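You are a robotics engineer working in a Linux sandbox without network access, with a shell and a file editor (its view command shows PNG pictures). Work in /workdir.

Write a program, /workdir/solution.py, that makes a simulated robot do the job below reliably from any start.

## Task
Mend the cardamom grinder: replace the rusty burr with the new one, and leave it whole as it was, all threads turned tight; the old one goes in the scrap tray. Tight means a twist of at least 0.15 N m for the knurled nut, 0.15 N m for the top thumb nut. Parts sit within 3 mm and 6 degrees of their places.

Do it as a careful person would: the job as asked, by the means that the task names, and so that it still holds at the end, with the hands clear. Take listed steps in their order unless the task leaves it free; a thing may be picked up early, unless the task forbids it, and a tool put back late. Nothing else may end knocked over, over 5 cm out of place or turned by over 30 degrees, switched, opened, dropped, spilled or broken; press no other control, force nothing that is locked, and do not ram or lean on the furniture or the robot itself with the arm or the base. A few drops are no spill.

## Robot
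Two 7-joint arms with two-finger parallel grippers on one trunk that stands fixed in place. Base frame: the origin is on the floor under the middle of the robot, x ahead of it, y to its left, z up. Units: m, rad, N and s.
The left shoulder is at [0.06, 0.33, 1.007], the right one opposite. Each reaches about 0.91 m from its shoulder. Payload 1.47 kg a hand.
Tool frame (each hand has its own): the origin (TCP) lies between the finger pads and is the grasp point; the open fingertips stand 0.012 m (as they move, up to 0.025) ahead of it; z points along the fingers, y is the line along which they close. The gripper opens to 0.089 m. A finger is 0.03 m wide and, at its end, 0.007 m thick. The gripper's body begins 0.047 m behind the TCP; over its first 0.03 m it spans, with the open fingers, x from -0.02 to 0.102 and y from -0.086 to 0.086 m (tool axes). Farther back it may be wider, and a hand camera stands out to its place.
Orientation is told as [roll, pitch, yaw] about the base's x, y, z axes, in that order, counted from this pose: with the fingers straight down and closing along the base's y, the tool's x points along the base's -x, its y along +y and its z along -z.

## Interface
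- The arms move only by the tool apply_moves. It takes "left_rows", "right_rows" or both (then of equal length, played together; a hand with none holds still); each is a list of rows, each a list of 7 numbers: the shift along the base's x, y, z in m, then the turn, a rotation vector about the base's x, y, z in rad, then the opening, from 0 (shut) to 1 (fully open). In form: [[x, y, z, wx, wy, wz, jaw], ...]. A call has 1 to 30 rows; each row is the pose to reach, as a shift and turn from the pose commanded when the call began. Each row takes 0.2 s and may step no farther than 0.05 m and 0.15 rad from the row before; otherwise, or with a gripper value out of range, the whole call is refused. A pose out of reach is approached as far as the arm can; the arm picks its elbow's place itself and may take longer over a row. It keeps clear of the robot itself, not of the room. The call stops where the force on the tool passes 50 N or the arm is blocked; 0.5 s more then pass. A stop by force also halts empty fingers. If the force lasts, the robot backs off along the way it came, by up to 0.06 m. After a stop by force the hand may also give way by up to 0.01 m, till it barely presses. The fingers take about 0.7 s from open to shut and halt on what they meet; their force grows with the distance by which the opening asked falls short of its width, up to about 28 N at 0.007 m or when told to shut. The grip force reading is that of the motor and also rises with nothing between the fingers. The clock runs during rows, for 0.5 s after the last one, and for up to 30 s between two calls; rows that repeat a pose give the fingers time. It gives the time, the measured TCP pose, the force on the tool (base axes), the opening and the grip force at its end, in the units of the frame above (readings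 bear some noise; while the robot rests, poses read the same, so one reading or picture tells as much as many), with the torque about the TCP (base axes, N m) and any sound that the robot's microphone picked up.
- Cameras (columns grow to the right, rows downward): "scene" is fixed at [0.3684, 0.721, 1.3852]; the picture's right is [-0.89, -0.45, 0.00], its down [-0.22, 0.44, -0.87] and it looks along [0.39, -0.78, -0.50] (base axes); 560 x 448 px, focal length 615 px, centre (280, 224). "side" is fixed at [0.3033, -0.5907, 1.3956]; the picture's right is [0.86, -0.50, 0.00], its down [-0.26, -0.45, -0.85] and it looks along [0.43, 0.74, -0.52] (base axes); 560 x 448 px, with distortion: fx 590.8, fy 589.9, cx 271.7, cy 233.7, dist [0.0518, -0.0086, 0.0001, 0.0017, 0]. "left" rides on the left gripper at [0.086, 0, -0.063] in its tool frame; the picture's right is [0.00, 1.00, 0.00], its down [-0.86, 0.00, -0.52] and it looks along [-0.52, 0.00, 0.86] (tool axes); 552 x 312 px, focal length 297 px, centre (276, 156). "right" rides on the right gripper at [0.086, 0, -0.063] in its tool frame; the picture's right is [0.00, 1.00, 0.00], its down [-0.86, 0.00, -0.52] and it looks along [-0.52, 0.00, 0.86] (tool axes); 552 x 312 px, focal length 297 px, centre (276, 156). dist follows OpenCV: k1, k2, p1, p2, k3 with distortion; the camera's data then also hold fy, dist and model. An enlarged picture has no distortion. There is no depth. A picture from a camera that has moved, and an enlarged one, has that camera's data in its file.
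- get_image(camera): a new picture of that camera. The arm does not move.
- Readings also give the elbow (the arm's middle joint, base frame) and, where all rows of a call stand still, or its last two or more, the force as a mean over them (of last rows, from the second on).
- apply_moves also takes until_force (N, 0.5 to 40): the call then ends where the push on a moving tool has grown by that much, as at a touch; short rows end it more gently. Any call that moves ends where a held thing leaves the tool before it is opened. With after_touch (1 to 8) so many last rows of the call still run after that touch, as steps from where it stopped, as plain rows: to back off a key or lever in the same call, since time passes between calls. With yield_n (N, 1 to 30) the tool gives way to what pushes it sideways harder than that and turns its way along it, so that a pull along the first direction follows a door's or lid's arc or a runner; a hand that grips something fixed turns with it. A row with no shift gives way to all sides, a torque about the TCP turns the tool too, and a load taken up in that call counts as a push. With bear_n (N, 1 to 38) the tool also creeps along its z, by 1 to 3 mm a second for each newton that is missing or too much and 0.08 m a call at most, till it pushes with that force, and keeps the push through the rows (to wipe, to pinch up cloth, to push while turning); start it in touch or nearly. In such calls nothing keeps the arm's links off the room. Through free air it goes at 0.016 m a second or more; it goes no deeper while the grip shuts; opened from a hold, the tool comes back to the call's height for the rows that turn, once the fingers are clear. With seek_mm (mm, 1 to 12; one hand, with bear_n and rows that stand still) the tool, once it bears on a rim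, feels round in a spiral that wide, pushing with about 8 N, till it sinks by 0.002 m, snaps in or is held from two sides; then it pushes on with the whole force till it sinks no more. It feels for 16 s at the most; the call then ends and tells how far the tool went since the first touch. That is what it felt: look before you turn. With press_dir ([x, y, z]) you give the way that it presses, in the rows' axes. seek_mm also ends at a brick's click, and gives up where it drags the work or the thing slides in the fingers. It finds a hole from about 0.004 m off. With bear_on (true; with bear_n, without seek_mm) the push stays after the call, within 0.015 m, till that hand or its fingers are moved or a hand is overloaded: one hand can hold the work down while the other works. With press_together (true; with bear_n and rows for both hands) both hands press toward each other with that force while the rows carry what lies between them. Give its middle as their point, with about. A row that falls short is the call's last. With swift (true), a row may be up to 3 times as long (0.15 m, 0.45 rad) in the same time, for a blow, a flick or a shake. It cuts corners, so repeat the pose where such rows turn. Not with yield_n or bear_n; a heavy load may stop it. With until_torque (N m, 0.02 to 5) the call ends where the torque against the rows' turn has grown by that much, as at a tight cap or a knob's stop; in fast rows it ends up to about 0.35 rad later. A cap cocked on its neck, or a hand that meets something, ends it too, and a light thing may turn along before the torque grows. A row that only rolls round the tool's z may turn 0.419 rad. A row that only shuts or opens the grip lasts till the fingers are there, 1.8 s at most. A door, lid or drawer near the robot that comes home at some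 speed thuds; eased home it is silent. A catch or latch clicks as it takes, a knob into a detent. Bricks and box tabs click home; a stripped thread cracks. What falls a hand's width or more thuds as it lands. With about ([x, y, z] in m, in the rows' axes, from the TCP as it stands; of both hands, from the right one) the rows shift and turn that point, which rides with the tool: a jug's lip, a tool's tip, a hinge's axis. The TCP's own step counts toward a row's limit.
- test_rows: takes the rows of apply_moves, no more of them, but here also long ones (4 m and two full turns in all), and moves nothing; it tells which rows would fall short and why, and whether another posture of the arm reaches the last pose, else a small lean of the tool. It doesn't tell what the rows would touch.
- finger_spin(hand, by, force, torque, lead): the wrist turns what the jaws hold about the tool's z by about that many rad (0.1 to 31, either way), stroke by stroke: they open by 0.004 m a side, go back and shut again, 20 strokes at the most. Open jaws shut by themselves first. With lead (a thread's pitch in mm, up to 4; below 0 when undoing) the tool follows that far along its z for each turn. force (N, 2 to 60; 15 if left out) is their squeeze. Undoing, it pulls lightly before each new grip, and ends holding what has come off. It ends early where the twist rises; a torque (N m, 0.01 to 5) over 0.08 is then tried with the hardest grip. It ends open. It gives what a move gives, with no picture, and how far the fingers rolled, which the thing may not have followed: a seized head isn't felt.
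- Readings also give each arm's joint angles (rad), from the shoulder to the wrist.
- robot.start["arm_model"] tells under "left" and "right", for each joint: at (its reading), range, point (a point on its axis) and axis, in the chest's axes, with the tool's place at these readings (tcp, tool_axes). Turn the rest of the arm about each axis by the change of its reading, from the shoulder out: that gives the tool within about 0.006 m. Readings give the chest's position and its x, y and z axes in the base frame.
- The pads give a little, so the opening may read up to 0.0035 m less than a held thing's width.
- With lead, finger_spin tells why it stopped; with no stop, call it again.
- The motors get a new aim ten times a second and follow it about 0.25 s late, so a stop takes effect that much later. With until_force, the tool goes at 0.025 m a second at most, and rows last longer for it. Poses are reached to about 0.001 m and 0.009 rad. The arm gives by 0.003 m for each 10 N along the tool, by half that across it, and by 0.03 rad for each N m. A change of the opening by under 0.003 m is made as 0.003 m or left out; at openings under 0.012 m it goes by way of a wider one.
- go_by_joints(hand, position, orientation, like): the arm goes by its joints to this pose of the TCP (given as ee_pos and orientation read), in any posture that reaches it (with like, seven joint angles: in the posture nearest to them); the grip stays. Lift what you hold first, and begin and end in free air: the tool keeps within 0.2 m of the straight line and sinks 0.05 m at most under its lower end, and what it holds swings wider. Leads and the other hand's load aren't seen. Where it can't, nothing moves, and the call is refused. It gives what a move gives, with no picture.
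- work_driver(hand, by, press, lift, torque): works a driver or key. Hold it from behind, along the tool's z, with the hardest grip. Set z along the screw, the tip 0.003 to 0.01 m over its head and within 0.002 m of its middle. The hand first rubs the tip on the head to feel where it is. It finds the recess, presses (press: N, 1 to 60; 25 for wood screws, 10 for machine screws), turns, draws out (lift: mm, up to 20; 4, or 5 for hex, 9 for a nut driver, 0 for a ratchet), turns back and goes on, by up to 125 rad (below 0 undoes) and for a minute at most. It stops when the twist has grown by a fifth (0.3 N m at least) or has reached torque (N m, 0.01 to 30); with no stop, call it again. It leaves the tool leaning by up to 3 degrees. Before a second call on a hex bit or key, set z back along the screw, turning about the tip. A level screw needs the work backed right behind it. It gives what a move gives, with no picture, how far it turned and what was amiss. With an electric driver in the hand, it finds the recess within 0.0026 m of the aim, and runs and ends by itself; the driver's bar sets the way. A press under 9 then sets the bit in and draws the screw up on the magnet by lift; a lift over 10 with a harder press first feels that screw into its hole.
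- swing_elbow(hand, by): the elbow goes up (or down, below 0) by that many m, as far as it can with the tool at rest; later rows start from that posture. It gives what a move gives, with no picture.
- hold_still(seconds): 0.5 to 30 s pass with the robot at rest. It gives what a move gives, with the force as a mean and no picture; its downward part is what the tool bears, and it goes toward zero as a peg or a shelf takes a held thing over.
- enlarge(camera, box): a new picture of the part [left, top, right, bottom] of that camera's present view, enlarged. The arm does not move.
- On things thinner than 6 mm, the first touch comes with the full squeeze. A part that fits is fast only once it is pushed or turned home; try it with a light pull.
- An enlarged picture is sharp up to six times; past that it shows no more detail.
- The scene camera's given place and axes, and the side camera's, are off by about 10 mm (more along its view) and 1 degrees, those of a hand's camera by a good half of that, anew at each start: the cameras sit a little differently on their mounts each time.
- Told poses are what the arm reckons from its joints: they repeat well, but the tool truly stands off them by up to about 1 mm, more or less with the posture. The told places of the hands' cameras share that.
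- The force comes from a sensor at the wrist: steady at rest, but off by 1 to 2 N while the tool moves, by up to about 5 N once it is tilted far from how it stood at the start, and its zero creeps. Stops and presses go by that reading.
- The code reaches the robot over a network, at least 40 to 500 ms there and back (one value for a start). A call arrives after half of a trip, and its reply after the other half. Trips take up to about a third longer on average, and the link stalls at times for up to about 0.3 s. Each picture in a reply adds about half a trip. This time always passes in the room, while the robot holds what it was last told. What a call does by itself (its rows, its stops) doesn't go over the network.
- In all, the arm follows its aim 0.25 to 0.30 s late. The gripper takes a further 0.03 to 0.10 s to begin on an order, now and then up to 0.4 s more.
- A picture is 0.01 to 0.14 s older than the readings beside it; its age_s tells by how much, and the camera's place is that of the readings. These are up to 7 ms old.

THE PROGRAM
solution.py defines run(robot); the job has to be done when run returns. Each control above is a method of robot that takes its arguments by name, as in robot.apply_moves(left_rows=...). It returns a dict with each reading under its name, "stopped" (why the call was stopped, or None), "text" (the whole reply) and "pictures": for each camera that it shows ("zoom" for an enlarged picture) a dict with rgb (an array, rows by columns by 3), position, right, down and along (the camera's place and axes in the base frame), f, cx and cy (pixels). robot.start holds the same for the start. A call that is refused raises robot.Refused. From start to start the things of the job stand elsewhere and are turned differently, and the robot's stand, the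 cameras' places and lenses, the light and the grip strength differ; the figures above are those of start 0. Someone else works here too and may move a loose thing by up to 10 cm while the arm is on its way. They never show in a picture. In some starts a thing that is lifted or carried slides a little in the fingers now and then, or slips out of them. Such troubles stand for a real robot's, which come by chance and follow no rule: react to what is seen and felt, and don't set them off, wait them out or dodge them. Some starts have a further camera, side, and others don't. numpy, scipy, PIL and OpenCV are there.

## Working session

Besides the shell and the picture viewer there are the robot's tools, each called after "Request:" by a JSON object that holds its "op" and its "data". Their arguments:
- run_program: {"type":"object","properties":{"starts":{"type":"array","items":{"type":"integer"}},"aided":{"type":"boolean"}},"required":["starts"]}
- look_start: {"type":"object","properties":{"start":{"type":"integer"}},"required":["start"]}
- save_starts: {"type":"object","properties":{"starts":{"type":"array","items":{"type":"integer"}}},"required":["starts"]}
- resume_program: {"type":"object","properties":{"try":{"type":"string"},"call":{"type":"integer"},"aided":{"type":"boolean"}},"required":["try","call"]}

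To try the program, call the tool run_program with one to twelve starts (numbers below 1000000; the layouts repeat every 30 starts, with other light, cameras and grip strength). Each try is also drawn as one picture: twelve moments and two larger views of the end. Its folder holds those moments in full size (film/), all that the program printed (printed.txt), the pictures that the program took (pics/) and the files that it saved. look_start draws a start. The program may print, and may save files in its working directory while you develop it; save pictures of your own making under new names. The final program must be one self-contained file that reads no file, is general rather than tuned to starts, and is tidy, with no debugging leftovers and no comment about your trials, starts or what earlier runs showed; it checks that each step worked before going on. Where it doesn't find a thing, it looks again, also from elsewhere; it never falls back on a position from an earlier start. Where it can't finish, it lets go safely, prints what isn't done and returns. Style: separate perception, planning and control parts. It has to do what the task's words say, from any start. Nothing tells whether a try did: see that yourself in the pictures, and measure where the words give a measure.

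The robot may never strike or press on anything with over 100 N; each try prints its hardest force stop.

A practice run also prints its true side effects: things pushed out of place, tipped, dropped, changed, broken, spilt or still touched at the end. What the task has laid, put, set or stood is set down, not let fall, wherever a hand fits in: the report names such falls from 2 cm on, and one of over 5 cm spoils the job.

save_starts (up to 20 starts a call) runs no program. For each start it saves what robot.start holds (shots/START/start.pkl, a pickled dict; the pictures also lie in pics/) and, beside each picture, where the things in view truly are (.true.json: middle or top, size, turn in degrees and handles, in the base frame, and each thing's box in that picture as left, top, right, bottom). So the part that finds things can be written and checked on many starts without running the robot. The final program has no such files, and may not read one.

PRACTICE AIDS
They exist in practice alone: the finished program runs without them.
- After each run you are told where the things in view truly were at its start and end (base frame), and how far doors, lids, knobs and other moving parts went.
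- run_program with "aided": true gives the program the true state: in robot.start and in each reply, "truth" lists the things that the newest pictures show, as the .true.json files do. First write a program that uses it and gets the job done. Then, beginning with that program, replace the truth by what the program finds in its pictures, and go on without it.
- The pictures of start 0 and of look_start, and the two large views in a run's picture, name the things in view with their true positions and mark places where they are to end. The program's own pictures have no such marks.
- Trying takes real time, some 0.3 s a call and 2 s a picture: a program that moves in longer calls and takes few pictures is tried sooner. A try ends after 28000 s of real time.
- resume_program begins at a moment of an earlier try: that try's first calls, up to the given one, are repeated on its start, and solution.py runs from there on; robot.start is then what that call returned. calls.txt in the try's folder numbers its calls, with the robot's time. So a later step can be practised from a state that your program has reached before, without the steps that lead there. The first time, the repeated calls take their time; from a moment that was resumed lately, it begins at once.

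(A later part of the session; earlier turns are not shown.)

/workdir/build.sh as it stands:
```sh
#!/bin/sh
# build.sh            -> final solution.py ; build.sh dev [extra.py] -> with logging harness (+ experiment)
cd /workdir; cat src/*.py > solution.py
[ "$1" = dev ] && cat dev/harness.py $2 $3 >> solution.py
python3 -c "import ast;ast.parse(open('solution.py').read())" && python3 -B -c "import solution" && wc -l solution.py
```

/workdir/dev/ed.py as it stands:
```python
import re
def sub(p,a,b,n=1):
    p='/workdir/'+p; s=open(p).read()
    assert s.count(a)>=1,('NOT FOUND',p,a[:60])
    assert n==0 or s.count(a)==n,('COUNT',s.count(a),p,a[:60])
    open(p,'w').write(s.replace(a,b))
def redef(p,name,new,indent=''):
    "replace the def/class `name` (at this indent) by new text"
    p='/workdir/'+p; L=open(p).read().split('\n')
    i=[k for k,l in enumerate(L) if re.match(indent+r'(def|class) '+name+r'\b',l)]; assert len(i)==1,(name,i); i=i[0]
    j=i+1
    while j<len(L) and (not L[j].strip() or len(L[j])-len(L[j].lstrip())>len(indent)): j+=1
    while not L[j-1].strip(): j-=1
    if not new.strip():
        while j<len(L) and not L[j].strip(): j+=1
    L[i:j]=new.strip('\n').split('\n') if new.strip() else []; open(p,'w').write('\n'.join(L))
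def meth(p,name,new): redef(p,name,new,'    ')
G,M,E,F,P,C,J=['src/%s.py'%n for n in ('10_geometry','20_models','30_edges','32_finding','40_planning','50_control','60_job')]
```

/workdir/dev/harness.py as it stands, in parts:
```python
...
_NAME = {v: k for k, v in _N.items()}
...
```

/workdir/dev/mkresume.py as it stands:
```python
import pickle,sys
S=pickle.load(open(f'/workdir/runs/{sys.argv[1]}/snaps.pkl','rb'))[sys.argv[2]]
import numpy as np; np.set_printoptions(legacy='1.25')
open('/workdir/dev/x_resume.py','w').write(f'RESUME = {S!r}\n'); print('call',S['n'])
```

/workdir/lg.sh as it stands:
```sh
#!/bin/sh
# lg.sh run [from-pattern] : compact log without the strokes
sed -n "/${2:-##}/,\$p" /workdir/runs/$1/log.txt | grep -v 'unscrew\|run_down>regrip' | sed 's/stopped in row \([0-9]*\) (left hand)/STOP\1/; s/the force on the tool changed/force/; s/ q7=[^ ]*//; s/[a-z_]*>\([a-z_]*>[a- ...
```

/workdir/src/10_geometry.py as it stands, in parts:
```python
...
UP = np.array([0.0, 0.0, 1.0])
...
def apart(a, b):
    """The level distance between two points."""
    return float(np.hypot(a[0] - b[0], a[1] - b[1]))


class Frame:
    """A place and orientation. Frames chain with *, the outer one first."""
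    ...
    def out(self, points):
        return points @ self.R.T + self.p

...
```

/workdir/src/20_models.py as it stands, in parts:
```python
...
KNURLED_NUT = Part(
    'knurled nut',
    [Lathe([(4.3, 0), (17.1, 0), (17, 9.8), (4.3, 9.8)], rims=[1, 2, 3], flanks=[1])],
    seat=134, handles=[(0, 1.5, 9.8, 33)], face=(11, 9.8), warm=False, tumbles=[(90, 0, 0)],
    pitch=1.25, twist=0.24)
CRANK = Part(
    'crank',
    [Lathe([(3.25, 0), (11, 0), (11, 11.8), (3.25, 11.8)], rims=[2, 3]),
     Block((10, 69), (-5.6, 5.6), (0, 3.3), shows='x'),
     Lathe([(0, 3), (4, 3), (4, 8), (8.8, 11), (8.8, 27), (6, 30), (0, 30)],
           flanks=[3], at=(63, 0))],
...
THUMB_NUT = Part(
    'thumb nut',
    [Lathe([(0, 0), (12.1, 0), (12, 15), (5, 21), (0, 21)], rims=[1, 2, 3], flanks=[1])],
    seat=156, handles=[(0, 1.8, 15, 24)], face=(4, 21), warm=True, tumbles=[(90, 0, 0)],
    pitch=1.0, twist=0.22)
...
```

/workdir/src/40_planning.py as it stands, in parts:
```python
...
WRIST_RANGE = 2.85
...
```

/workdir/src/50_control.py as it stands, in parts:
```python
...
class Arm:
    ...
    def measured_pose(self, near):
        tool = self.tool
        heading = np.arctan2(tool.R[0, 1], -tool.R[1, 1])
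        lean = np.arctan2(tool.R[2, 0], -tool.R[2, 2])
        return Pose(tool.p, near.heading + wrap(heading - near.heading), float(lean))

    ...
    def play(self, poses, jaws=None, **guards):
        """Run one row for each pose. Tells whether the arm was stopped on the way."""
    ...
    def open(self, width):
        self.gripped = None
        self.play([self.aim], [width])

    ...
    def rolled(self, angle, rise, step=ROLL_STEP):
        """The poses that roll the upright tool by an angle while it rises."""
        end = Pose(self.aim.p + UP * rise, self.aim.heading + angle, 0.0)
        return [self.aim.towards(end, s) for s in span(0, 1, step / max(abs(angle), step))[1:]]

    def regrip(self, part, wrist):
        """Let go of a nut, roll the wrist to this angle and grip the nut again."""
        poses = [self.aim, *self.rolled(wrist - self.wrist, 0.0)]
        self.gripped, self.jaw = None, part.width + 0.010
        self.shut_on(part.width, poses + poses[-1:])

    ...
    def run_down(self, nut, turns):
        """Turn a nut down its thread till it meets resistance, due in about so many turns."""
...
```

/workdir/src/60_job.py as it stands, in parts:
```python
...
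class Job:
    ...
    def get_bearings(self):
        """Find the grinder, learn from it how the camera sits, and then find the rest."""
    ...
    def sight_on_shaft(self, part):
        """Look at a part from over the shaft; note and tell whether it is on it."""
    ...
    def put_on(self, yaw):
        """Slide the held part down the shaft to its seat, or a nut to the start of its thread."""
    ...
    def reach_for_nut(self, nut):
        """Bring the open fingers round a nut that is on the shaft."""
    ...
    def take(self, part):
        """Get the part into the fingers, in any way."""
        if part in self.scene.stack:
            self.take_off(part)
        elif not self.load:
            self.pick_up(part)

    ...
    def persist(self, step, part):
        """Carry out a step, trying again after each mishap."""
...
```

```bash
cd /workdir && ./lg.sh 017_start1 '## fit crank' 170 | sed -n 76,125p
```

```text
 ~ crank stack e=[-1. -.4 1. ] yaw=-80.2/-80.0 tilt=.1/7 [ . . 144.]
256 t=509.9 fit>rise r2 p=[.6639 .0939 .9429] F=[.5 .5 -.8] Mz=.0 w=.0352 
257 t=510.8 sight_on_shaft>travel r1 p=[.663 .0945 .9449] F=[.3 .4 -.6] Mz=.01 w=.0352 
258 pic10 fit>sight_on_shaft
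 track sup=.83 n=521
 track sup=.99 n=71
Trouble with the crank: it does not sit on its seat.
 ~ body e=[-.9 -1.6 -1. ] yaw=-59.6/-60.0 tilt=.0/0 
 ~ crank stack e=[ . -1.7 1.4] yaw=-79.9/-80.0 tilt=4.3/7 [ .3 .2 146.7]
259 t=512.1 recover>open r1 p=[.6631 .0946 .9445] F=[.5 .6 -.5] Mz=.01 w=.0479 
260 t=513.0 sight_on_shaft>travel r1 p=[.6631 .0946 .9446] F=[.4 .4 -.5] Mz=.0 w=.0352 
261 pic11 recover>sight_on_shaft
 track sup=.85 n=523
 track sup=.97 n=71
 ~ body e=[-1. -1.2 -.7] yaw=-59.7/-60.0 tilt=.0/0 
 ~ crank stack e=[ . -2.2 3. ] yaw=-80.0/-80.0 tilt=3.9/7 [ 1.2 -.1 147.9]
262 t=514.2 sight_on_shaft>travel r1 p=[.6637 .0928 .9451] F=[.4 .4 -.7] Mz=.01 w=.0352 
263 pic12 fit>take_off>sight_on_shaft
 track sup=.86 n=520
 track sup=.96 n=71
 ~ body e=[-1. -1.2 -.9] yaw=-59.7/-60.0 tilt=.0/0 
 ~ crank stack e=[-.1 -1.8 2.2] yaw=-80.0/-80.0 tilt=4.0/7 [ .8 .2 147.2]
264 t=515.3 take_off>reach_down r1 p=[.664 .0943 .9259] F=[.5 .4 -.2] Mz=.0 w=.0352 
265 t=516.9 reach_down>lower r5 p=[.6635 .094 .9108] F=[.4 .3 -.6] Mz=.01 w=.0352 
266 t=518.2 take_off>shut_on r1 p=[.6636 .094 .911] F=[.6 .4 -.4] Mz=.01 w=.0219 crank[.669 .065 .894]y-80t7 
 ~ load crank [ . -. 26.5] e=[-.1 -2.8 2.2] yaw=-80.0/-80.0 tilt=4.0/7
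267 t=519.4 fit>take_off r3 p=[.6635 .0939 .9367] F=[.4 .4 -1.4] Mz=.0 w=.0219 crank[.669 .064 .92]y-80t7 
268 t=520.3 put_on>travel r1 p=[.6631 .0959 .9392] F=[.7 .6 -1.3] Mz=-.01 w=.0219 crank[.669 .065 .924]y-79t3 
269 pic13 fit>put_on
 track sup=.99 n=74
 track sup=.87 n=343
 ~ body e=[-1.2 -1.1 -.7] yaw=-59.8/-60.0 tilt=.1/0 
 ~ load crank [-1.6 -. 28.4] e=[-.3 -1.7 -.9] yaw=-79.3/-79.0 tilt=2.5/3
270 t=521.5 fit>put_on r1 p=[.6623 .0966 .9353] F=[.0 .3 -.9] Mz=.01 w=.0219 crank[.668 .065 .922]y-80t0 
271 t=524.4 put_on>lower r10 p=[.6632 .0965 .9092] F=[.3 .4 -.1] Mz=.0 w=.0219 crank[.669 .065 .896]y-80t0 STOP10: force 
272 t=525.5 let_go>open r1 p=[.6631 .0965 .9091] F=[.3 .5 -.5] Mz=.0 w=.0352 crank[.669 .064 .894]y-80t7 
 ~ crank stack e=[-1.1 -.3 1.3] yaw=-79.9/-80.0 tilt=.1/7 [ . . 144.]
273 t=526.5 fit>rise r2 p=[.6625 .0967 .9433] F=[.6 .4 -.7] Mz=.0 w=.0352 
274 t=527.8 sight_on_shaft>travel r2 p=[.6631 .0953 .9448] F=[.6 .6 -.6] Mz=.0 w=.0352 
275 pic14 fit>sight_on_shaft
 track sup=.85 n=522
 track sup=.99 n=71
Trouble with the crank: it does not sit on its seat.
 ~ body e=[-1. -1.1 -.8] yaw=-59.7/-60.0 tilt=.0/0 
 ~ crank stack e=[-.2 -1.5 2. ] yaw=-80.0/-80.0 tilt=4.1/7 [ .6 .1 147. ]
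276 t=529.1 recover>open r1 p=[.6632 .0953 .9452] F=[.6 .7 -.8] Mz=.0 w=.0479 
277 t=530.0 sight_on_shaft>travel r1 p=[.6631 .0938 .945] F=[.5 .6 -.5] Mz=.0 w=.0352 
278 pic15 recover>sight_on_shaft
 track sup=.87 n=522
 track sup=.99 n=71
```

```bash
cd /workdir && python3 - <<'E'
import sys; sys.path.insert(0,'/workdir/dev')
from ed import *
meth(J,'seated','''
    def seated(self, part, slack=0.0):
        """Whether a part was seen on its seat. The crank droops there till its nut is on."""
        frame = self.scene.stack.get(part)
        rise, tilt = (0.0055, 0.2) if part is CRANK else (0.003 + slack, 0.08)
        return (frame is not None and -0.003 < frame.p[2] - part.seat < rise
                and apart(frame.p, (0, 0)) < 0.003 and frame.tilt < tilt)
''')
E
./build.sh dev dev/x_resume.py
```

```text
2008 solution.py
```

Request:
{"op": "resume_program", "data": {"try": "016_start1", "call": 221, "aided": true}}

```text
start 1: the program ran to its end; ended at 660 s after 122 calls; force stops 0; side effects: none; picture: runs/018_start1/film.png
truly, at the start (base frame, m): cardamom grinder body middle [0.663, 0.095, 0.82], turned -60.0 degrees; new burr middle [0.791, 0.07, 0.752], turned 70.0 degrees; grinding ring middle [0.663, 0.095, 0.816], turned -60.0 degrees; grinder hopper middle [0.663, 0.095, 0.842], turned -60.0 degrees; grinder crank middle [0.663, 0.065, 0.896], turned -90.0 degrees; knurled nut middle [0.663, 0.095, 0.876], turned -60.0 degrees; top thumb nut middle [0.663, 0.095, 0.903], turned -60.0 degrees; rusty burr middle [0.663, 0.095, 0.82], turned -60.0 degrees; scrap top [0.711, -0.111, 0.741], turned -100.0 degrees
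truly, at the end (base frame, m): cardamom grinder body middle [0.663, 0.095, 0.82], turned -60.0 degrees; new burr middle [0.663, 0.095, 0.82], turned 78.0 degrees; grinding ring middle [0.663, 0.095, 0.816], turned -61.0 degrees; grinder hopper middle [0.663, 0.095, 0.842], turned -54.0 degrees; grinder crank middle [0.663, 0.065, 0.896], turned -92.0 degrees; knurled nut middle [0.663, 0.095, 0.876], turned 80.0 degrees; top thumb nut middle [0.663, 0.095, 0.903], turned 22.0 degrees; rusty burr middle [0.71, -0.108, 0.756], turned -74.0 degrees; scrap top [0.711, -0.111, 0.741], turned -100.0 degrees; clean tag middle [0.61, -0.458, 0.767], turned 0.0 degrees; dry tag middle [0.61, -0.418, 0.767], turned 0.0 degrees; tag block middle [0.61, -0.438, 0.735], turned -90.0 degrees
The thumb nut is tight: 0.22 N m.
The grinder is mended.
t =660.1
```

```bash
cd /workdir && sed -n '/## fit thumb nut/,$p' runs/018_start1/log.txt | grep -v '^      \(track\|~ body\)' | sed 's/fit>fasten>screw_home>//; s/, / /g; s/ p=\[[^ ]* [^ ]* / z=/' | cut -c1-190 | sed -n 8,100p
```

```text
261 t=515.2 fit>pick_up>reach_down>lower r8 z=0.7626] q7=-0.518 F=[0.6 0.3 -0.4] Mz=0.01 w=0.0381 
262 t=516.5 fit>pick_up>shut_on r1 z=0.7628] q7=-0.518 F=[0.6 0.5 -0.2] Mz=0.01 w=0.0236 b nut[0.652 0.232 0.748]y84t0 
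      ~ load thumb nut [-0.4  0.5 26.2] e=[-0.8 -1.1 -1.6] yaw=-35.9/84.0 tilt=0.3/0
263 t=518.1 fit>pick_up r4 z=0.8135] q7=-0.508 F=[0.5 0.4 -1.3] Mz=0.0 w=0.0236 b nut[0.652 0.232 0.798]y84t0 
264 t=520.6 fit>put_on>travel r9 z=0.9382] q7=-0.028 F=[0.7 0.5 -1.0] Mz=0.01 w=0.0236 b nut[0.663 0.095 0.923]y98t1 
265 pic12 fit>put_on
      ~ load thumb nut [-1.5 -0.2 27.1] e=[-1.4 -0.6 -2.1] yaw=-21.3/98.0 tilt=0.0/1
266 t=521.7 fit>put_on r1 z=0.9339] q7=-0.031 F=[0.4 0.5 -1.1] Mz=0.01 w=0.0236 b nut[0.664 0.094 0.919]y98t1 
267 t=523.3 fit>put_on>lower r4 z=0.9264] q7=-0.031 F=[-0.1 0.9 -1.1] Mz=0.01 w=0.0236 b nut[0.664 0.095 0.911]y98t0 stopped in row 4 (left hand): the force on the tool changed  
268 t=525.6 fit>put_on>start_thread r8 z=0.9265] q7=-0.974 F=[1.8 2.5 -1.2] Mz=0.01 w=0.0236 b nut[0.663 0.095 0.911]y40t1 
269 t=526.7 fit>put_on>let_go>open r1 z=0.9265] q7=-0.972 F=[0.8 0.5 -0.5] Mz=0.0 w=0.0364 b nut[0.664 0.095 0.909]y39t0 
      ~ thumb nut stack e=[-1.4 -1.2 -0.5] yaw=-78.7/39.0 tilt=0.1/0 [  0.   0. 162.]
270 t=527.5 reach_for_nut r1 z=0.9259] q7=-0.972 F=[0.6 0.4 -0.5] Mz=0.0 w=0.0364 
271 t=531.2 run_down>regrip>shut_on r12 z=0.9263] q7=2.628 F=[1.8 1.5 -0.3] Mz=0.03 w=0.0236 
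272 t=534.6 run_down r14 z=0.9256] q7=-2.529 F=[2.8 2.1 -0.7] Mz=0.03 w=0.0236 b nut[0.664 0.095 0.908]y85t0 
273 t=539.3 run_down>regrip>shut_on r16 z=0.9252] q7=2.543 F=[2.5 1.7 -0.6] Mz=0.02 w=0.024 b nut[0.664 0.095 0.908]y84t0 
274 t=540.2 run_down>yield_sideways r1 z=0.9252] q7=2.541 F=[1.2 1.5 -0.4] Mz=0.03 w=0.024 
275 t=543.6 run_down r14 z=0.9242] q7=-2.534 F=[0.1 0.5 -0.5] Mz=0.01 w=0.024 b nut[0.664 0.095 0.907]y136t0 
276 t=548.8 run_down>regrip>shut_on r16 z=0.9238] q7=2.534 F=[0.5 0.6 -0.7] Mz=0.0 w=0.024 
277 t=553.4 run_down r14 z=0.9229] q7=-2.534 F=[0.5 0.5 -0.5] Mz=0.01 w=0.024 crank[0.668 0.064 0.894]y-82t7 b nut[0.664 0.095 0.907]y-173t0 
278 t=558.2 run_down>regrip>shut_on r16 z=0.9229] q7=2.525 F=[-1.4 2.0 -0.4] Mz=0.03 w=0.0236 
279 t=559.1 run_down>yield_sideways r1 z=0.9229] q7=2.525 F=[-1.3 2.3 -0.5] Mz=0.02 w=0.0236  burr[0.711 -0.109 0.756]y-74t0 
280 t=560.0 run_down>yield_sideways r1 z=0.9229] q7=2.524 F=[0.2 1.0 -0.6] Mz=0.02 w=0.0236 
281 t=563.4 run_down r14 z=0.922] q7=-2.536 F=[1.2 -1.3 -0.6] Mz=0.02 w=0.0236  body[0.663 0.095 0.82]y-60t0 crank[0.668 0.064 0.894]y-83t5 d nut[0.663 0.095 0.876]y84t0 b nut[0.663 0.095 0.
282 t=568.1 run_down>regrip>shut_on r16 z=0.9225] q7=2.546 F=[0.1 0.4 -0.4] Mz=0.02 w=0.0236 
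283 t=572.3 run_down r14 z=0.9215] q7=-2.545 F=[1.8 -2.9 -0.4] Mz=0.02 w=0.0236 crank[0.667 0.065 0.895]y-84t4 b nut[0.663 0.095 0.905]y-70t0 
284 t=577.0 run_down>regrip>shut_on r16 z=0.9217] q7=2.546 F=[-0.4 0.3 -0.5] Mz=0.02 w=0.0236 
285 t=581.2 run_down r14 z=0.9208] q7=-2.536 F=[1.5 -2.6 -0.5] Mz=0.02 w=0.0236 crank[0.667 0.065 0.895]y-84t2 b nut[0.663 0.095 0.904]y-19t0 
286 t=585.9 run_down>regrip>shut_on r16 z=0.9213] q7=2.529 F=[1.1 0.1 0.3] Mz=0.03 w=0.0236 
287 t=588.2 run_down r8 z=0.9208] q7=-0.311 F=[2.1 -0.5 1.6] Mz=0.0 w=0.0236 crank[0.667 0.065 0.896]y-84t1 b nut[0.663 0.095 0.904]y167t0 
288 t=592.9 run_down r22 z=0.9203] q7=-2.391 F=[0.6 0.8 0.0] Mz=-0.08 w=0.0236 crank[0.666 0.065 0.896]y-84t0 b nut[0.663 0.095 0.903]y43t0  tray[0.711 -0.11 0.748]y-100t0 stopped in row 20 
      ~ thumb nut stack e=[-0.4 -1.2 -0.5] yaw=-59.5/43.0 tilt=0.1/0 [  0.   0. 156.]
289 t=594.0 tighten>open r1 z=0.9203] q7=-2.382 F=[0.5 0.8 -0.5] Mz=0.0 w=0.0337 
290 t=596.7 tighten>regrip>shut_on r6 z=0.9204] q7=-0.932 F=[0.4 2.0 -0.3] Mz=0.05 w=0.0236 
291 t=597.9 tighten r3 z=0.9204] q7=-0.983 F=[0.7 1.0 -0.5] Mz=0.06 w=0.0236 b nut[0.663 0.095 0.903]y40t0 
292 t=599.2 tighten r3 z=0.9204] q7=-1.021 F=[0.7 1.0 -0.5] Mz=0.08 w=0.0236 crank[0.666 0.065 0.896]y-85t0 b nut[0.663 0.095 0.903]y37t0 
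293 t=600.4 tighten r3 z=0.9204] q7=-1.056 F=[0.8 0.9 -0.6] Mz=0.11 w=0.0236 b nut[0.663 0.095 0.903]y35t0 
294 t=601.7 tighten r3 z=0.9204] q7=-1.087 F=[0.5 0.7 -0.6] Mz=0.12 w=0.0236 b nut[0.663 0.095 0.903]y33t0 
295 t=602.9 tighten r3 z=0.9204] q7=-1.114 F=[0.6 0.6 -0.7] Mz=0.14 w=0.0236 b nut[0.663 0.095 0.903]y32t0 
296 t=604.2 tighten r3 z=0.9204] q7=-1.134 F=[0.5 0.6 -0.6] Mz=0.16 w=0.0236 crank[0.666 0.065 0.896]y-86t0 b nut[0.663 0.095 0.903]y31t0 
297 t=605.5 tighten r3 z=0.9204] q7=-1.155 F=[0.4 0.4 -0.6] Mz=0.21 w=0.0236 d nut[0.663 0.095 0.876]y83t0 b nut[0.663 0.095 0.903]y29t0 
298 t=606.7 tighten r3 z=0.9204] q7=-1.173 F=[0.7 0.5 -0.7] Mz=0.2 w=0.0236 crank[0.665 0.065 0.896]y-86t0 
299 t=608.0 tighten r3 z=0.9204] q7=-1.192 F=[2.1 2.2 -0.5] Mz=0.2 w=0.0236 crank[0.665 0.065 0.896]y-87t0 b nut[0.663 0.095 0.903]y28t0  burr[0.71 -0.108 0.756]y-74t0 
300 t=609.2 tighten r3 z=0.9204] q7=-1.211 F=[3.0 2.3 -0.8] Mz=0.18 w=0.0236 
301 t=610.5 tighten r3 z=0.9204] q7=-1.232 F=[1.0 1.5 -0.5] Mz=0.12 w=0.0236 b nut[0.663 0.095 0.903]y27t0  tray[0.711 -0.111 0.748]y-100t0 
302 t=611.8 tighten r3 z=0.9204] q7=-1.258 F=[0.4 1.0 -0.5] Mz=0.21 w=0.0236 crank[0.665 0.065 0.896]y-88t0 
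303 t=613.0 tighten r3 z=0.9204] q7=-1.274 F=[0.5 0.9 -0.4] Mz=0.2 w=0.0236 d nut[0.663 0.095 0.876]y82t0 b nut[0.663 0.095 0.903]y26t0 
304 t=614.3 tighten r3 z=0.9204] q7=-1.297 F=[0.5 0.9 -0.7] Mz=0.17 w=0.0236 crank[0.664 0.065 0.896]y-88t0 
305 t=615.5 tighten r3 z=0.9204] q7=-1.318 F=[0.7 0.8 -0.6] Mz=0.2 w=0.0236 
306 t=616.8 tighten r3 z=0.9204] q7=-1.333 F=[0.7 0.7 -0.4] Mz=0.19 w=0.0236 crank[0.664 0.065 0.896]y-89t0 b nut[0.663 0.095 0.903]y25t0 
307 t=618.0 tighten r3 z=0.9204] q7=-1.354 F=[0.6 0.8 -0.5] Mz=0.19 w=0.0236 
308 t=619.3 tighten r3 z=0.9204] q7=-1.37 F=[1.0 0.8 -0.5] Mz=0.19 w=0.0236 
309 t=620.6 tighten r3 z=0.9204] q7=-1.391 F=[0.6 0.8 -0.5] Mz=0.15 w=0.0236 d nut[0.663 0.095 0.876]y81t0 b nut[0.663 0.095 0.903]y24t0 
310 t=621.8 tighten r3 z=0.9204] q7=-1.408 F=[0.5 0.9 -0.4] Mz=0.19 w=0.024 crank[0.664 0.065 0.896]y-90t0 
311 t=623.1 tighten r3 z=0.9204] q7=-1.429 F=[0.1 1.1 -0.5] Mz=0.13 w=0.024 crank[0.663 0.065 0.896]y-90t0 
312 t=624.3 tighten r3 z=0.9204] q7=-1.449 F=[2.0 2.0 0.1] Mz=0.14 w=0.024 
313 t=625.6 tighten r3 z=0.9204] q7=-1.471 F=[0.5 1.0 -0.2] Mz=0.15 w=0.024 b nut[0.663 0.095 0.903]y23t0 
314 t=626.9 tighten r3 z=0.9204] q7=-1.492 F=[0.8 1.0 -0.5] Mz=0.13 w=0.024 
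315 t=628.1 tighten r3 z=0.9204] q7=-1.515 F=[0.6 0.7 -0.5] Mz=0.11 w=0.024 
316 t=629.4 tighten r3 z=0.9204] q7=-1.545 F=[0.9 0.9 -0.4] Mz=0.14 w=0.024 crank[0.663 0.065 0.896]y-91t0 
317 t=630.6 tighten r3 z=0.9204] q7=-1.566 F=[-0.2 1.0 -0.1] Mz=0.13 w=0.024 
318 t=631.9 tighten r3 z=0.9204] q7=-1.59 F=[0.4 0.5 -0.5] Mz=0.14 w=0.024  burr[0.663 0.095 0.82]y78t0 
319 t=633.1 tighten r3 z=0.9204] q7=-1.613 F=[0.9 0.7 -0.6] Mz=0.11 w=0.024 
320 t=634.4 tighten r3 z=0.9204] q7=-1.644 F=[0.4 0.8 -0.2] Mz=0.09 w=0.0236 b nut[0.663 0.095 0.903]y22t0 
321 t=635.6 tighten r3 z=0.9204] q7=-1.676 F=[0.6 1.2 -0.3] Mz=0.09 w=0.0236 
322 t=636.9 tighten r3 z=0.9204] q7=-1.716 F=[0.6 0.6 -0.6] Mz=0.1 w=0.0236 
323 t=638.1 tighten r3 z=0.9204] q7=-1.744 F=[0.4 0.8 -0.6] Mz=0.1 w=0.0236 
324 t=639.4 tighten r3 z=0.9204] q7=-1.773 F=[1.0 0.6 -0.6] Mz=0.08 w=0.0236 
325 t=640.7 tighten r3 z=0.9204] q7=-1.813 F=[0.5 0.5 -0.5] Mz=0.14 w=0.0236 
326 t=641.9 tighten r3 z=0.9204] q7=-1.834 F=[0.7 0.6 -0.4] Mz=0.12 w=0.0236 
327 t=643.2 tighten r3 z=0.9204] q7=-1.861 F=[1.0 0.6 -0.5] Mz=0.18 w=0.0236 
328 t=644.4 tighten r3 z=0.9204] q7=-1.88 F=[0.7 0.7 -0.5] Mz=0.22 w=0.0236 crank[0.663 0.065 0.896]y-92t0 d nut[0.663 0.095 0.876]y80t0 
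329 t=645.5 open r1 z=0.9204] q7=-1.888 F=[0.4 0.8 -0.6] Mz=-0.01 w=0.0372 
The thumb nut is tight: 0.22 N m.
330 t=646.6 fit>fasten>yaw_error>rise r2 z=0.9531] q7=-1.894 F=[0.6 0.4 -0.7] Mz=-0.02 w=0.0376 
331 t=648.9 fit>fasten>yaw_error>sight_on_shaft>travel r8 z=0.9451] q7=-0.99 F=[0.6 0.5 -0.3] Mz=0.0 w=0.0343 
332 pic13 fit>fasten>yaw_error>sight_on_shaft
      ~ crank stack e=[-0.4 -4.7  1.7] yaw=-90.6/-92.0 tilt=1.0/0 [  2.5  -0.9 147.2]
333 t=650.0 fit>rise r1 z=0.9528] q7=-0.991 F=[0.4 0.7 -0.9] Mz=-0.01 w=0.0343 
334 t=652.7 fit>sight_on_shaft>travel r9 z=0.9456] q7=-0.003 F=[0.5 0.7 -0.6] Mz=0.0 w=0.0376 
335 pic14 fit>sight_on_shaft
## check rusty burr call 335
      ~ thumb nut stack e=[-1.1 -0.8 -1.3] yaw=-59.7/22.0 tilt=0.6/0 [ -0.2  -0.1 155.3]
336 t=653.8 check>survey>overviews>travel>rise r1 z=0.9522] q7=-0.005 F=[0.7 0.7 -0.9] Mz=-0.01 w=0.0376 
337 t=656.7 check>survey>overviews>travel r7 z=1.2377] q7=0.614 F=[0.7 1.2 -0.3] Mz=-0.09 w=0.0884 
338 pic15 check>survey>overviews
339 pic16 check>survey>overviews
340 pic17 check>survey>overviews
341 pic18 check>survey>overviews
342 t=659.3 withdraw>open r1 z=1.2389] q7=0.614 F=[0.9 1.0 -0.2] Mz=-0.09 w=0.0884 
343 t=660.1 withdraw>travel r1 z=1.2388] q7=0.614 F=[0.9 1.1 -0.4] Mz=-0.09 w=0.0884 
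The grinder is mended.
```

View /workdir/runs/018_start1/film.png

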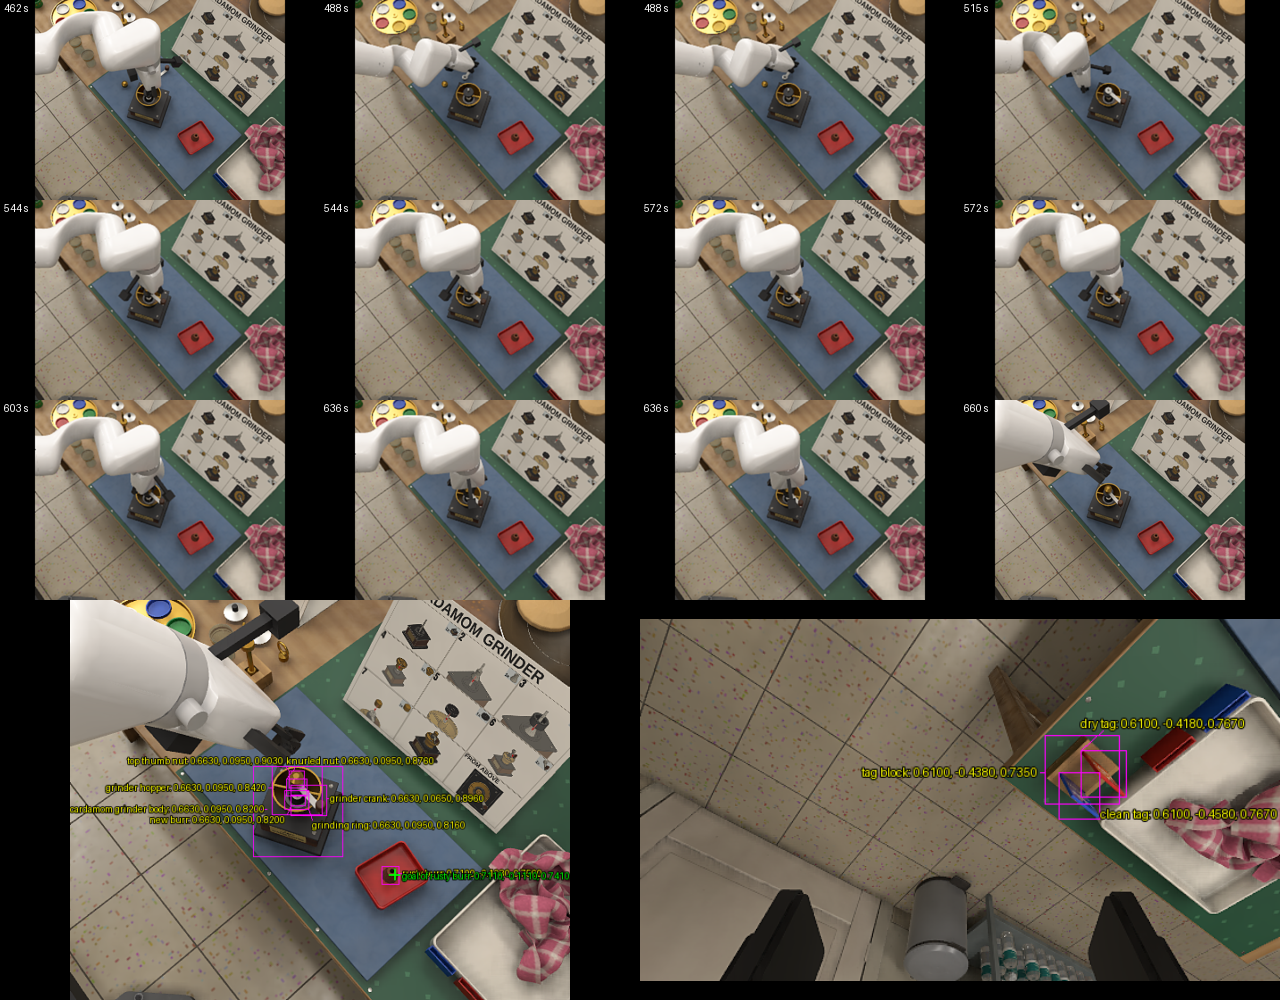

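```bash
cd /workdir && cat > dev/x_thread.py <<'E'

def _steps(j, nut, step, n, stop=9):
    a = j.arm; out = []
    for k in range(n):
        a.play(a.rolled(step, 0.0) * 3); T = a.robot.T
        out.append(f"{np.degrees(a.wrist):.0f}:{a.twist:.2f}@{T[_NAME[nut]]['yaw']:.0f}")
        if abs(a.twist) > stop: break
    print('STEPS', nut.name, step, *out, 'hopper', T['grinder hopper']['yaw'], 'crank', T['grinder crank']['yaw'], 'kn', T['knurled nut']['yaw'])
def _work(j):
    j.get_bearings(); a = j.arm
    j.sight_on_shaft(KNURLED_NUT); j.reach_for_nut(KNURLED_NUT); a.regrip(KNURLED_NUT, 0.0)
    _steps(j, KNURLED_NUT, .03, 26); _steps(j, KNURLED_NUT, -.03, 45, .42); a.open(KNURLED_NUT.opening); j.rise()
    j.persist(j.fit, CRANK); j.take(THUMB_NUT); j.put_on(0); j.reach_for_nut(THUMB_NUT); a.run_down(THUMB_NUT, 5.8)
    a.regrip(THUMB_NUT, 1.0); print('GRIP', a.reading['left_finger_force'])
    _steps(j, THUMB_NUT, -.03, 20); a.regrip(THUMB_NUT, 0.0); _steps(j, THUMB_NUT, .03, 26)
    a.regrip(THUMB_NUT, 2.0); _steps(j, THUMB_NUT, -.3, 10); a.regrip(THUMB_NUT, 0.0); _steps(j, THUMB_NUT, .03, 36)
    a.open(.032)
    a.reading = a.robot.finger_spin(hand='left', by=3, force=60, torque=0.3, lead=1); print('SPIN', a.reading['text'][:300], a.robot.T['top thumb nut']['yaw'])
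    a.aim = a.measured_pose(a.aim)._replace(lean=0.0); a.jaw = a.opening
    a.regrip(THUMB_NUT, 0.0); _steps(j, THUMB_NUT, .03, 30)
Job.work = _work
E
./build.sh dev dev/x_resume.py dev/x_thread.py
```

```text
2029 solution.py
```

Request:
{"op": "resume_program", "data": {"try": "016_start1", "call": 221, "aided": true}}

```text
start 1: the program ran to its end; ended at 867 s after 266 calls; force stops 0; side effects: none; picture: runs/019_start1/film.png
truly, at the start (base frame, m): cardamom grinder body middle [0.663, 0.095, 0.82], turned -60.0 degrees; new burr middle [0.791, 0.07, 0.752], turned 70.0 degrees; grinding ring middle [0.663, 0.095, 0.816], turned -60.0 degrees; grinder hopper middle [0.663, 0.095, 0.842], turned -60.0 degrees; grinder crank middle [0.663, 0.065, 0.896], turned -90.0 degrees; knurled nut middle [0.663, 0.095, 0.876], turned -60.0 degrees; top thumb nut middle [0.663, 0.095, 0.903], turned -60.0 degrees; rusty burr middle [0.663, 0.095, 0.82], turned -60.0 degrees; scrap top [0.711, -0.111, 0.741], turned -100.0 degrees
truly, at the end (base frame, m): cardamom grinder body middle [0.663, 0.095, 0.82], turned -60.0 degrees; new burr middle [0.663, 0.095, 0.82], turned 79.0 degrees; grinding ring middle [0.663, 0.095, 0.816], turned -61.0 degrees; grinder hopper middle [0.663, 0.095, 0.842], turned -54.0 degrees; grinder crank middle [0.67, 0.066, 0.896], turned -78.0 degrees; knurled nut middle [0.663, 0.095, 0.876], turned 85.0 degrees; top thumb nut middle [0.663, 0.095, 0.903], turned 55.0 degrees; rusty burr middle [0.711, -0.108, 0.756], turned -74.0 degrees; scrap top [0.711, -0.111, 0.741], turned -100.0 degrees; clean tag middle [0.61, -0.458, 0.767], turned 0.0 degrees; dry tag middle [0.61, -0.418, 0.767],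 turned 0.0 degrees; tag block middle [0.61, -0.438, 0.735], turned -90.0 degrees
Not done: fit the thumb nut, check the rusty burr.
t =867.3
```

```bash
cd /workdir && grep -A3 'SPIN' runs/019_start1/log.txt | cut -c1-330 | head -4; grep 'STEPS\|GRIP' runs/019_start1/log.txt | sed 's/0\././g'; grep 'run_down r' runs/019_start1/log.txt | tail -2 | cut -c1-250
```

```text
SPIN time: 823.1
left_ee_pos: [0.6645, 0.0949, 0.9199]
left_orientation: [0.002, 0.005, 3.018]
left_force: [0.2, 0.9, -0.2]
STEPS knurled nut .03 1:-.30@86 3:-.22@88 4:-.14@89 6:-.06@91 8:-.08@93 10:-.07@95 11:-.06@97 13:.00@103 14:-.02@105 16:-.02@107 18:-.02@108 19:-.01@110 21:-.01@112 23:.00@114 24:-.01@116 26:-.01@117 27:.00@119 29:-.01@121 31:-.01@122 32:-.01@124 34:-.01@126 36:-.02@127 37:-.01@129 39:-.01@131 40:-.02@133 42:.00@134 hopper -54.0 crank .0 kn 134.0
STEPS knurled nut -.03 41:.01@133 39:.01@131 37:.02@129 36:.02@128 34:.02@126 33:.03@124 31:.01@123 29:.03@121 28:.03@119 26:.03@117 24:.02@115 23:.01@114 21:.01@112 19:.02@110 18:.02@109 16:.01@107 15:.02@106 13:.02@104 12:.02@102 10:.01@100 8:.03@99 7:.04@97 5:.12@95 3:.09@93 2:.19@92 1:.19@90 -1:.32@89 -3:.34@87 -4:.30@85 -6:.41@84 -7:.41@82 -9:.47@81 hopper -54.0 crank .0 kn 81.0
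GRIP 27.7
STEPS thumb nut -.03 45:.09@32 43:.10@31 42:.07@31 40:.09@31 39:.09@31 37:.10@30 36:.08@30 34:.08@29 32:.10@29 31:.09@29 29:.12@28 27:.13@28 26:.12@27 24:.15@26 23:.12@26 21:.14@25 19:.14@25 18:.16@24 16:.20@23 15:.18@22 hopper -54.0 crank -88.0 kn 8.0
STEPS thumb nut .03 2:-.17@22 3:-.11@22 5:-.15@22 7:-.11@23 8:-.08@23 10:-.05@23 12:-.04@23 13:-.05@23 15:-.12@23 16:-.08@23 18:-.11@24 19:-.11@25 21:-.12@26 23:-.09@28 25:-.10@30 26:-.05@31 28:-.07@33 29:-.06@35 31:-.04@36 33:-.04@38 34:-.04@40 36:-.03@42 37:-.03@43 39:-.02@45 41:-.02@47 42:-.02@48 hopper -54.0 crank -85.0 kn 81.0
STEPS thumb nut -.3 95:.03@31 77:.06@24 62:.20@22 46:.13@19 30:.00@19 14:.15@19 -3:.05@18 -19:-.02@17 -35:.16@17 -51:.12@17 hopper -54.0 crank -86.0 kn 8.0
STEPS thumb nut .03 -2:-.15@17 -0:-.13@17 2:-.05@18 3:-.05@18 5:-.08@18 7:-.12@18 8:-.05@18 10:-.11@18 11:-.07@18 13:-.11@19 15:-.17@19 16:-.18@19 18:-.18@20 20:-.16@22 21:-.15@24 23:-.10@26 24:-.12@27 26:-.10@29 28:-.08@31 29:-.07@33 31:-.06@34 33:-.07@36 34:-.06@38 36:-.06@40 37:-.04@41 39:-.03@43 41:-.02@45 42:-.03@47 44:-.01@48 45:-.02@50 47:-.01@52 49:-.01@53 50:-.02@55 52:-.01@57 54:-.02@58 55:-.01@60 hopper -54.0 crank -81.0 kn 83.0
STEPS thumb nut .03 2:-.07@22 4:-.08@22 6:-.14@22 7:-.13@22 9:-.11@23 11:-.06@23 12:-.05@23 14:-.13@23 15:-.11@23 17:-.10@24 19:-.12@24 20:-.21@24 22:-.13@26 24:-.11@28 25:-.12@30 27:-.08@31 28:-.07@33 30:-.08@35 32:-.08@36 33:-.05@38 35:-.06@40 37:-.04@42 38:-.03@43 40:-.04@45 41:-.02@47 43:-.02@48 45:-.02@50 47:-.03@52 48:-.03@54 50:-.03@55 hopper -54.0 crank -78.0 kn 85.0
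354 t=673.2 run_down r8 p=[0.6634, 0.0948, 0.92] q7=-0.325 F=[0.9, 1.2, 1.9] Mz=0.02 w=0.0236 crank[0.667, 0.065, 0.896]y-85t1 b nut[0.664, 0.095, 0.904]y162t0 
355 t=678.0 run_down r22 p=[0.6636, 0.0949, 0.9195] q7=-2.443 F=[1.1, 0.9, 0.5] Mz=-0.08 w=0.0236 crank[0.667, 0.065, 0.896]y-85t0 b nut[0.664, 0.095, 0.903]y34t0 stopped in row 21 (left hand): the torque grew by the amount 
```

```bash
cd /workdir && grep -i 'tight\|Mz=0.[1-9]' runs/010_start12/log.txt | cut -c1-200 | head -20; python3 dev/mkresume.py 016_start1 'fit hopper'; cat > dev/x_thread.py <<'E'

def _steps(j, nut, step, n, stop=9, rep=3):
    a = j.arm; out = []
    for k in range(n):
        a.play(a.rolled(step, 0.0) * rep if abs(step) < .4 else a.rolled(step, 0.0)); T = a.robot.T
        out.append(f"{a.twist:.2f}@{T[_NAME[nut]]['yaw']:.0f}")
        if abs(a.twist) > stop: break
    print('STEPS', nut.name, step, *out, T[_NAME[nut]]['centre'])
def _work(j):
    j.get_bearings(); a = j.arm; N = KNURLED_NUT
    j.take(N); j.put_on(0); j.reach_for_nut(N); a.run_down(N, 5.8); a.regrip(N, 0.0)
    _steps(j, N, .04, 8); _steps(j, N, -.04, 40, .36); a.regrip(N, 0.0); _steps(j, N, .04, 20); a.open(N.opening); j.scene.stack[N] = Frame(UP * N.seat); j.rise()
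    N = THUMB_NUT
    j.take(N); j.put_on(0); j.reach_for_nut(N); a.run_down(N, 5.8); a.regrip(N, 1.0)
    _steps(j, N, .04, 8); _steps(j, N, -.04, 25)
    for k in range(3): a.regrip(N, WRIST_RANGE); _steps(j, N, -5.4, 1)
    a.regrip(N, 0.0); _steps(j, N, .04, 40)
Job.work = _work
E
./build.sh dev dev/x_resume.py dev/x_thread.py
```

```text
tight    t=375.5 p=[0.6921 0.1722 0.8969] e=[ 0.1 -0.8  1.8] q7=1.827 F=[ 0.1 -0.3 -0.1] Mz=0.07 w=0.0341 knurled nut [0.692, 0.173, 0.876] y-33.0 t0 rel [ 0.9  0.  20.9] B[0.692, 0.173]-62.0 
tight    t=376.3 p=[0.692  0.1722 0.8969] e=[ 0.  -0.8  1.8] q7=1.798 F=[-0.2 -0.3  0.4] Mz=0.08 w=0.0341 knurled nut [0.692, 0.173, 0.876] y-35.0 t0 rel [ 0.9  0.1 20.9] B[0.692, 0.173]-62.0 
tight    t=377.1 p=[0.692  0.1722 0.8969] e=[ 0.  -0.8  1.8] q7=1.777 F=[-0.8 -0.1  0.9] Mz=0.17 w=0.0341 knurled nut [0.692, 0.173, 0.876] y-36.0 t0 rel [ 0.9  0.1 20.9] B[0.692, 0.173]-62.0 
tight    t=377.8 p=[0.692  0.1722 0.8969] e=[ 0.  -0.8  1.8] q7=1.749 F=[ 0.5 -0.2  0. ] Mz=0.2 w=0.0341 knurled nut [0.692, 0.173, 0.876] y-38.0 t0 rel [ 0.8  0.1 20.9] B[0.692, 0.173]-62.0 
tight    t=378.6 p=[0.692  0.1722 0.8969] e=[ 0.  -0.8  1.8] q7=1.719 F=[ 0.1  0.  -0.2] Mz=0.16 w=0.0337 knurled nut [0.692, 0.173, 0.876] y-38.0 t0 rel [ 0.8  0.1 20.9] B[0.692, 0.173]-62.0 
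tight    t=379.4 p=[0.692  0.1722 0.8969] e=[ 0.  -0.8  1.8] q7=1.689 F=[-0.5  0.   0.1] Mz=0.13 w=0.0337 knurled nut [0.692, 0.173, 0.876] y-38.0 t0 rel [ 0.8  0.  20.9] B[0.692, 0.173]-62.0 
tight    t=380.1 p=[0.6919 0.1723 0.8969] e=[-0.1 -0.7  1.8] q7=1.656 F=[-0.2  0.1  0.2] Mz=0.12 w=0.0337 knurled nut [0.692, 0.173, 0.876] y-38.0 t0 rel [ 0.7  0.1 20.9] B[0.692, 0.173]-62.0 
tight    t=380.9 p=[0.6919 0.1724 0.8969] e=[-0.1 -0.6  1.8] q7=1.632 F=[ 0.   0.  -0.1] Mz=0.08 w=0.0332 knurled nut [0.692, 0.173, 0.876] y-38.0 t0 rel [ 0.6  0.1 20.9] B[0.692, 0.173]-62.0 
tight    t=381.7 p=[0.6919 0.1723 0.8969] e=[-0.1 -0.7  1.8] q7=1.6 F=[-0.1  0.1 -0.1] Mz=0.06 w=0.0332 knurled nut [0.692, 0.173, 0.876] y-38.0 t0 rel [ 0.7  0.1 20.9] B[0.692, 0.173]-62.0 
tight    t=382.4 p=[0.6919 0.1723 0.8969] e=[-0.1 -0.7  1.8] q7=1.574 F=[ 0.1  0.2 -0.1] Mz=0.04 w=0.0328 knurled nut [0.692, 0.173, 0.876] y-38.0 t0 rel [ 0.7  0.  20.9] B[0.692, 0.173]-62.0 
tight    t=383.2 p=[0.6919 0.1723 0.8969] e=[-0.1 -0.7  1.8] q7=1.545 F=[-0.2  0.1  0. ] Mz=0.01 w=0.0323 knurled nut [0.692, 0.173, 0.876] y-38.0 t0 rel [ 0.7  0.  20.9] B[0.692, 0.173]-62.0 
tight    t=384.0 p=[0.6919 0.1723 0.8969] e=[-0.1 -0.7  1.8] q7=1.517 F=[ 0.   0.  -0.1] Mz=-0.06 w=0.0319 knurled nut [0.692, 0.173, 0.876] y-38.0 t0 rel [ 0.7  0.  20.9] B[0.692, 0.173]-62.0 
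tight    t=488.8 p=[0.6921 0.173  0.918 ] e=[ 0.1  0.  -0.2] q7=1.977 F=[-0.2  0.1 -0.2] Mz=0.1 w=0.0235 top thumb nut [0.692, 0.173, 0.903] y-92.0 t0 rel [ 0.1 -0.1 15. ] B[0.692, 0.173]-62.0 
tight    t=489.6 p=[0.6921 0.173  0.918 ] e=[ 0.1  0.  -0.2] q7=1.95 F=[ 0.  -0.1  0. ] Mz=0.12 w=0.0235 top thumb nut [0.692, 0.173, 0.903] y-93.0 t0 rel [ 0.1 -0.1 15. ] B[0.692, 0.173]-62.0 
tight    t=490.4 p=[0.6921 0.173  0.918 ] e=[ 0.1  0.  -0.2] q7=1.92 F=[ 0.2 -0.4  0. ] Mz=0.15 w=0.0235 top thumb nut [0.692, 0.173, 0.903] y-95.0 t0 rel [ 0.1 -0.1 15. ] B[0.692, 0.173]-62.0 
tight    t=491.1 p=[0.6921 0.173  0.918 ] e=[ 0.1  0.  -0.2] q7=1.899 F=[ 0.1 -0.4  0. ] Mz=0.15 w=0.0235 top thumb nut [0.692, 0.173, 0.903] y-97.0 t0 rel [ 0.1 -0.1 15. ] B[0.692, 0.173]-62.0 
tight    t=491.9 p=[0.6921 0.173  0.918 ] e=[ 0.1  0.  -0.2] q7=1.868 F=[-0.2  0.1 -0.1] Mz=0.16 w=0.0235 top thumb nut [0.692, 0.173, 0.903] y-98.0 t0 rel [ 0.  -0.1 15. ] B[0.692, 0.173]-62.0 
tight    t=492.7 p=[0.6921 0.173  0.918 ] e=[ 0.1  0.  -0.2] q7=1.84 F=[0.1 0.1 0. ] Mz=0.16 w=0.0235 top thumb nut [0.692, 0.173, 0.903] y-100.0 t0 rel [ 0.  -0.1 15. ] B[0.692, 0.173]-62.0 
tight    t=493.4 p=[0.6921 0.173  0.918 ] e=[ 0.1  0.  -0.2] q7=1.81 F=[-0.1  0.  -0.1] Mz=0.18 w=0.0235 top thumb nut [0.692, 0.173, 0.903] y-101.0 t0 rel [ 0.  -0.1 15. ] B[0.692, 0.173]-62.0 
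tight    t=494.2 p=[0.6921 0.173  0.918 ] e=[ 0.1  0.  -0.2] q7=1.789 F=[-0.1 -0.2 -0.3] Mz=0.21 w=0.0235 top thumb nut [0.692, 0.173, 0.903] y-101.0 t0 rel [ 0.  -0.1 15. ] B[0.692, 0.173]-62.0 
call 170
2026 solution.py
```

Request:
{"op": "resume_program", "data": {"try": "016_start1", "call": 170, "aided": true}}

```text
start 1: the program ran to its end; ended at 719 s after 203 calls; force stops 0; side effects: none; picture: runs/020_start1/film.png
truly, at the start (base frame, m): cardamom grinder body middle [0.663, 0.095, 0.82], turned -60.0 degrees; new burr middle [0.791, 0.07, 0.752], turned 70.0 degrees; grinding ring middle [0.663, 0.095, 0.816], turned -60.0 degrees; grinder hopper middle [0.663, 0.095, 0.842], turned -60.0 degrees; grinder crank middle [0.663, 0.065, 0.896], turned -90.0 degrees; knurled nut middle [0.663, 0.095, 0.876], turned -60.0 degrees; top thumb nut middle [0.663, 0.095, 0.903], turned -60.0 degrees; rusty burr middle [0.663, 0.095, 0.82], turned -60.0 degrees; scrap top [0.711, -0.111, 0.741], turned -100.0 degrees
truly, at the end (base frame, m): cardamom grinder body middle [0.664, 0.096, 0.82], turned -60.0 degrees; new burr middle [0.664, 0.096, 0.82], turned 80.0 degrees; grinding ring middle [0.664, 0.096, 0.816], turned -62.0 degrees; grinder hopper middle [0.722, 0.242, 0.766], turned 0.0 degrees; grinder crank middle [0.791, 0.172, 0.752], turned 0.0 degrees; knurled nut middle [0.664, 0.096, 0.876], turned 132.0 degrees; top thumb nut middle [0.664, 0.096, 0.903], turned 76.0 degrees; rusty burr middle [0.711, -0.109, 0.756], turned -74.0 degrees; scrap top [0.711, -0.111, 0.741], turned -100.0 degrees; clean tag middle [0.61, -0.458, 0.767], turned 0.0 degrees; dry tag middle [0.61, -0.418, 0.767], turned 0.0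 degrees; tag block middle [0.61, -0.438, 0.735], turned -90.0 degrees
Not done: fit the hopper, fit the knurled nut, fit the crank, fit the thumb nut, check the rusty burr.
t =718.9
```

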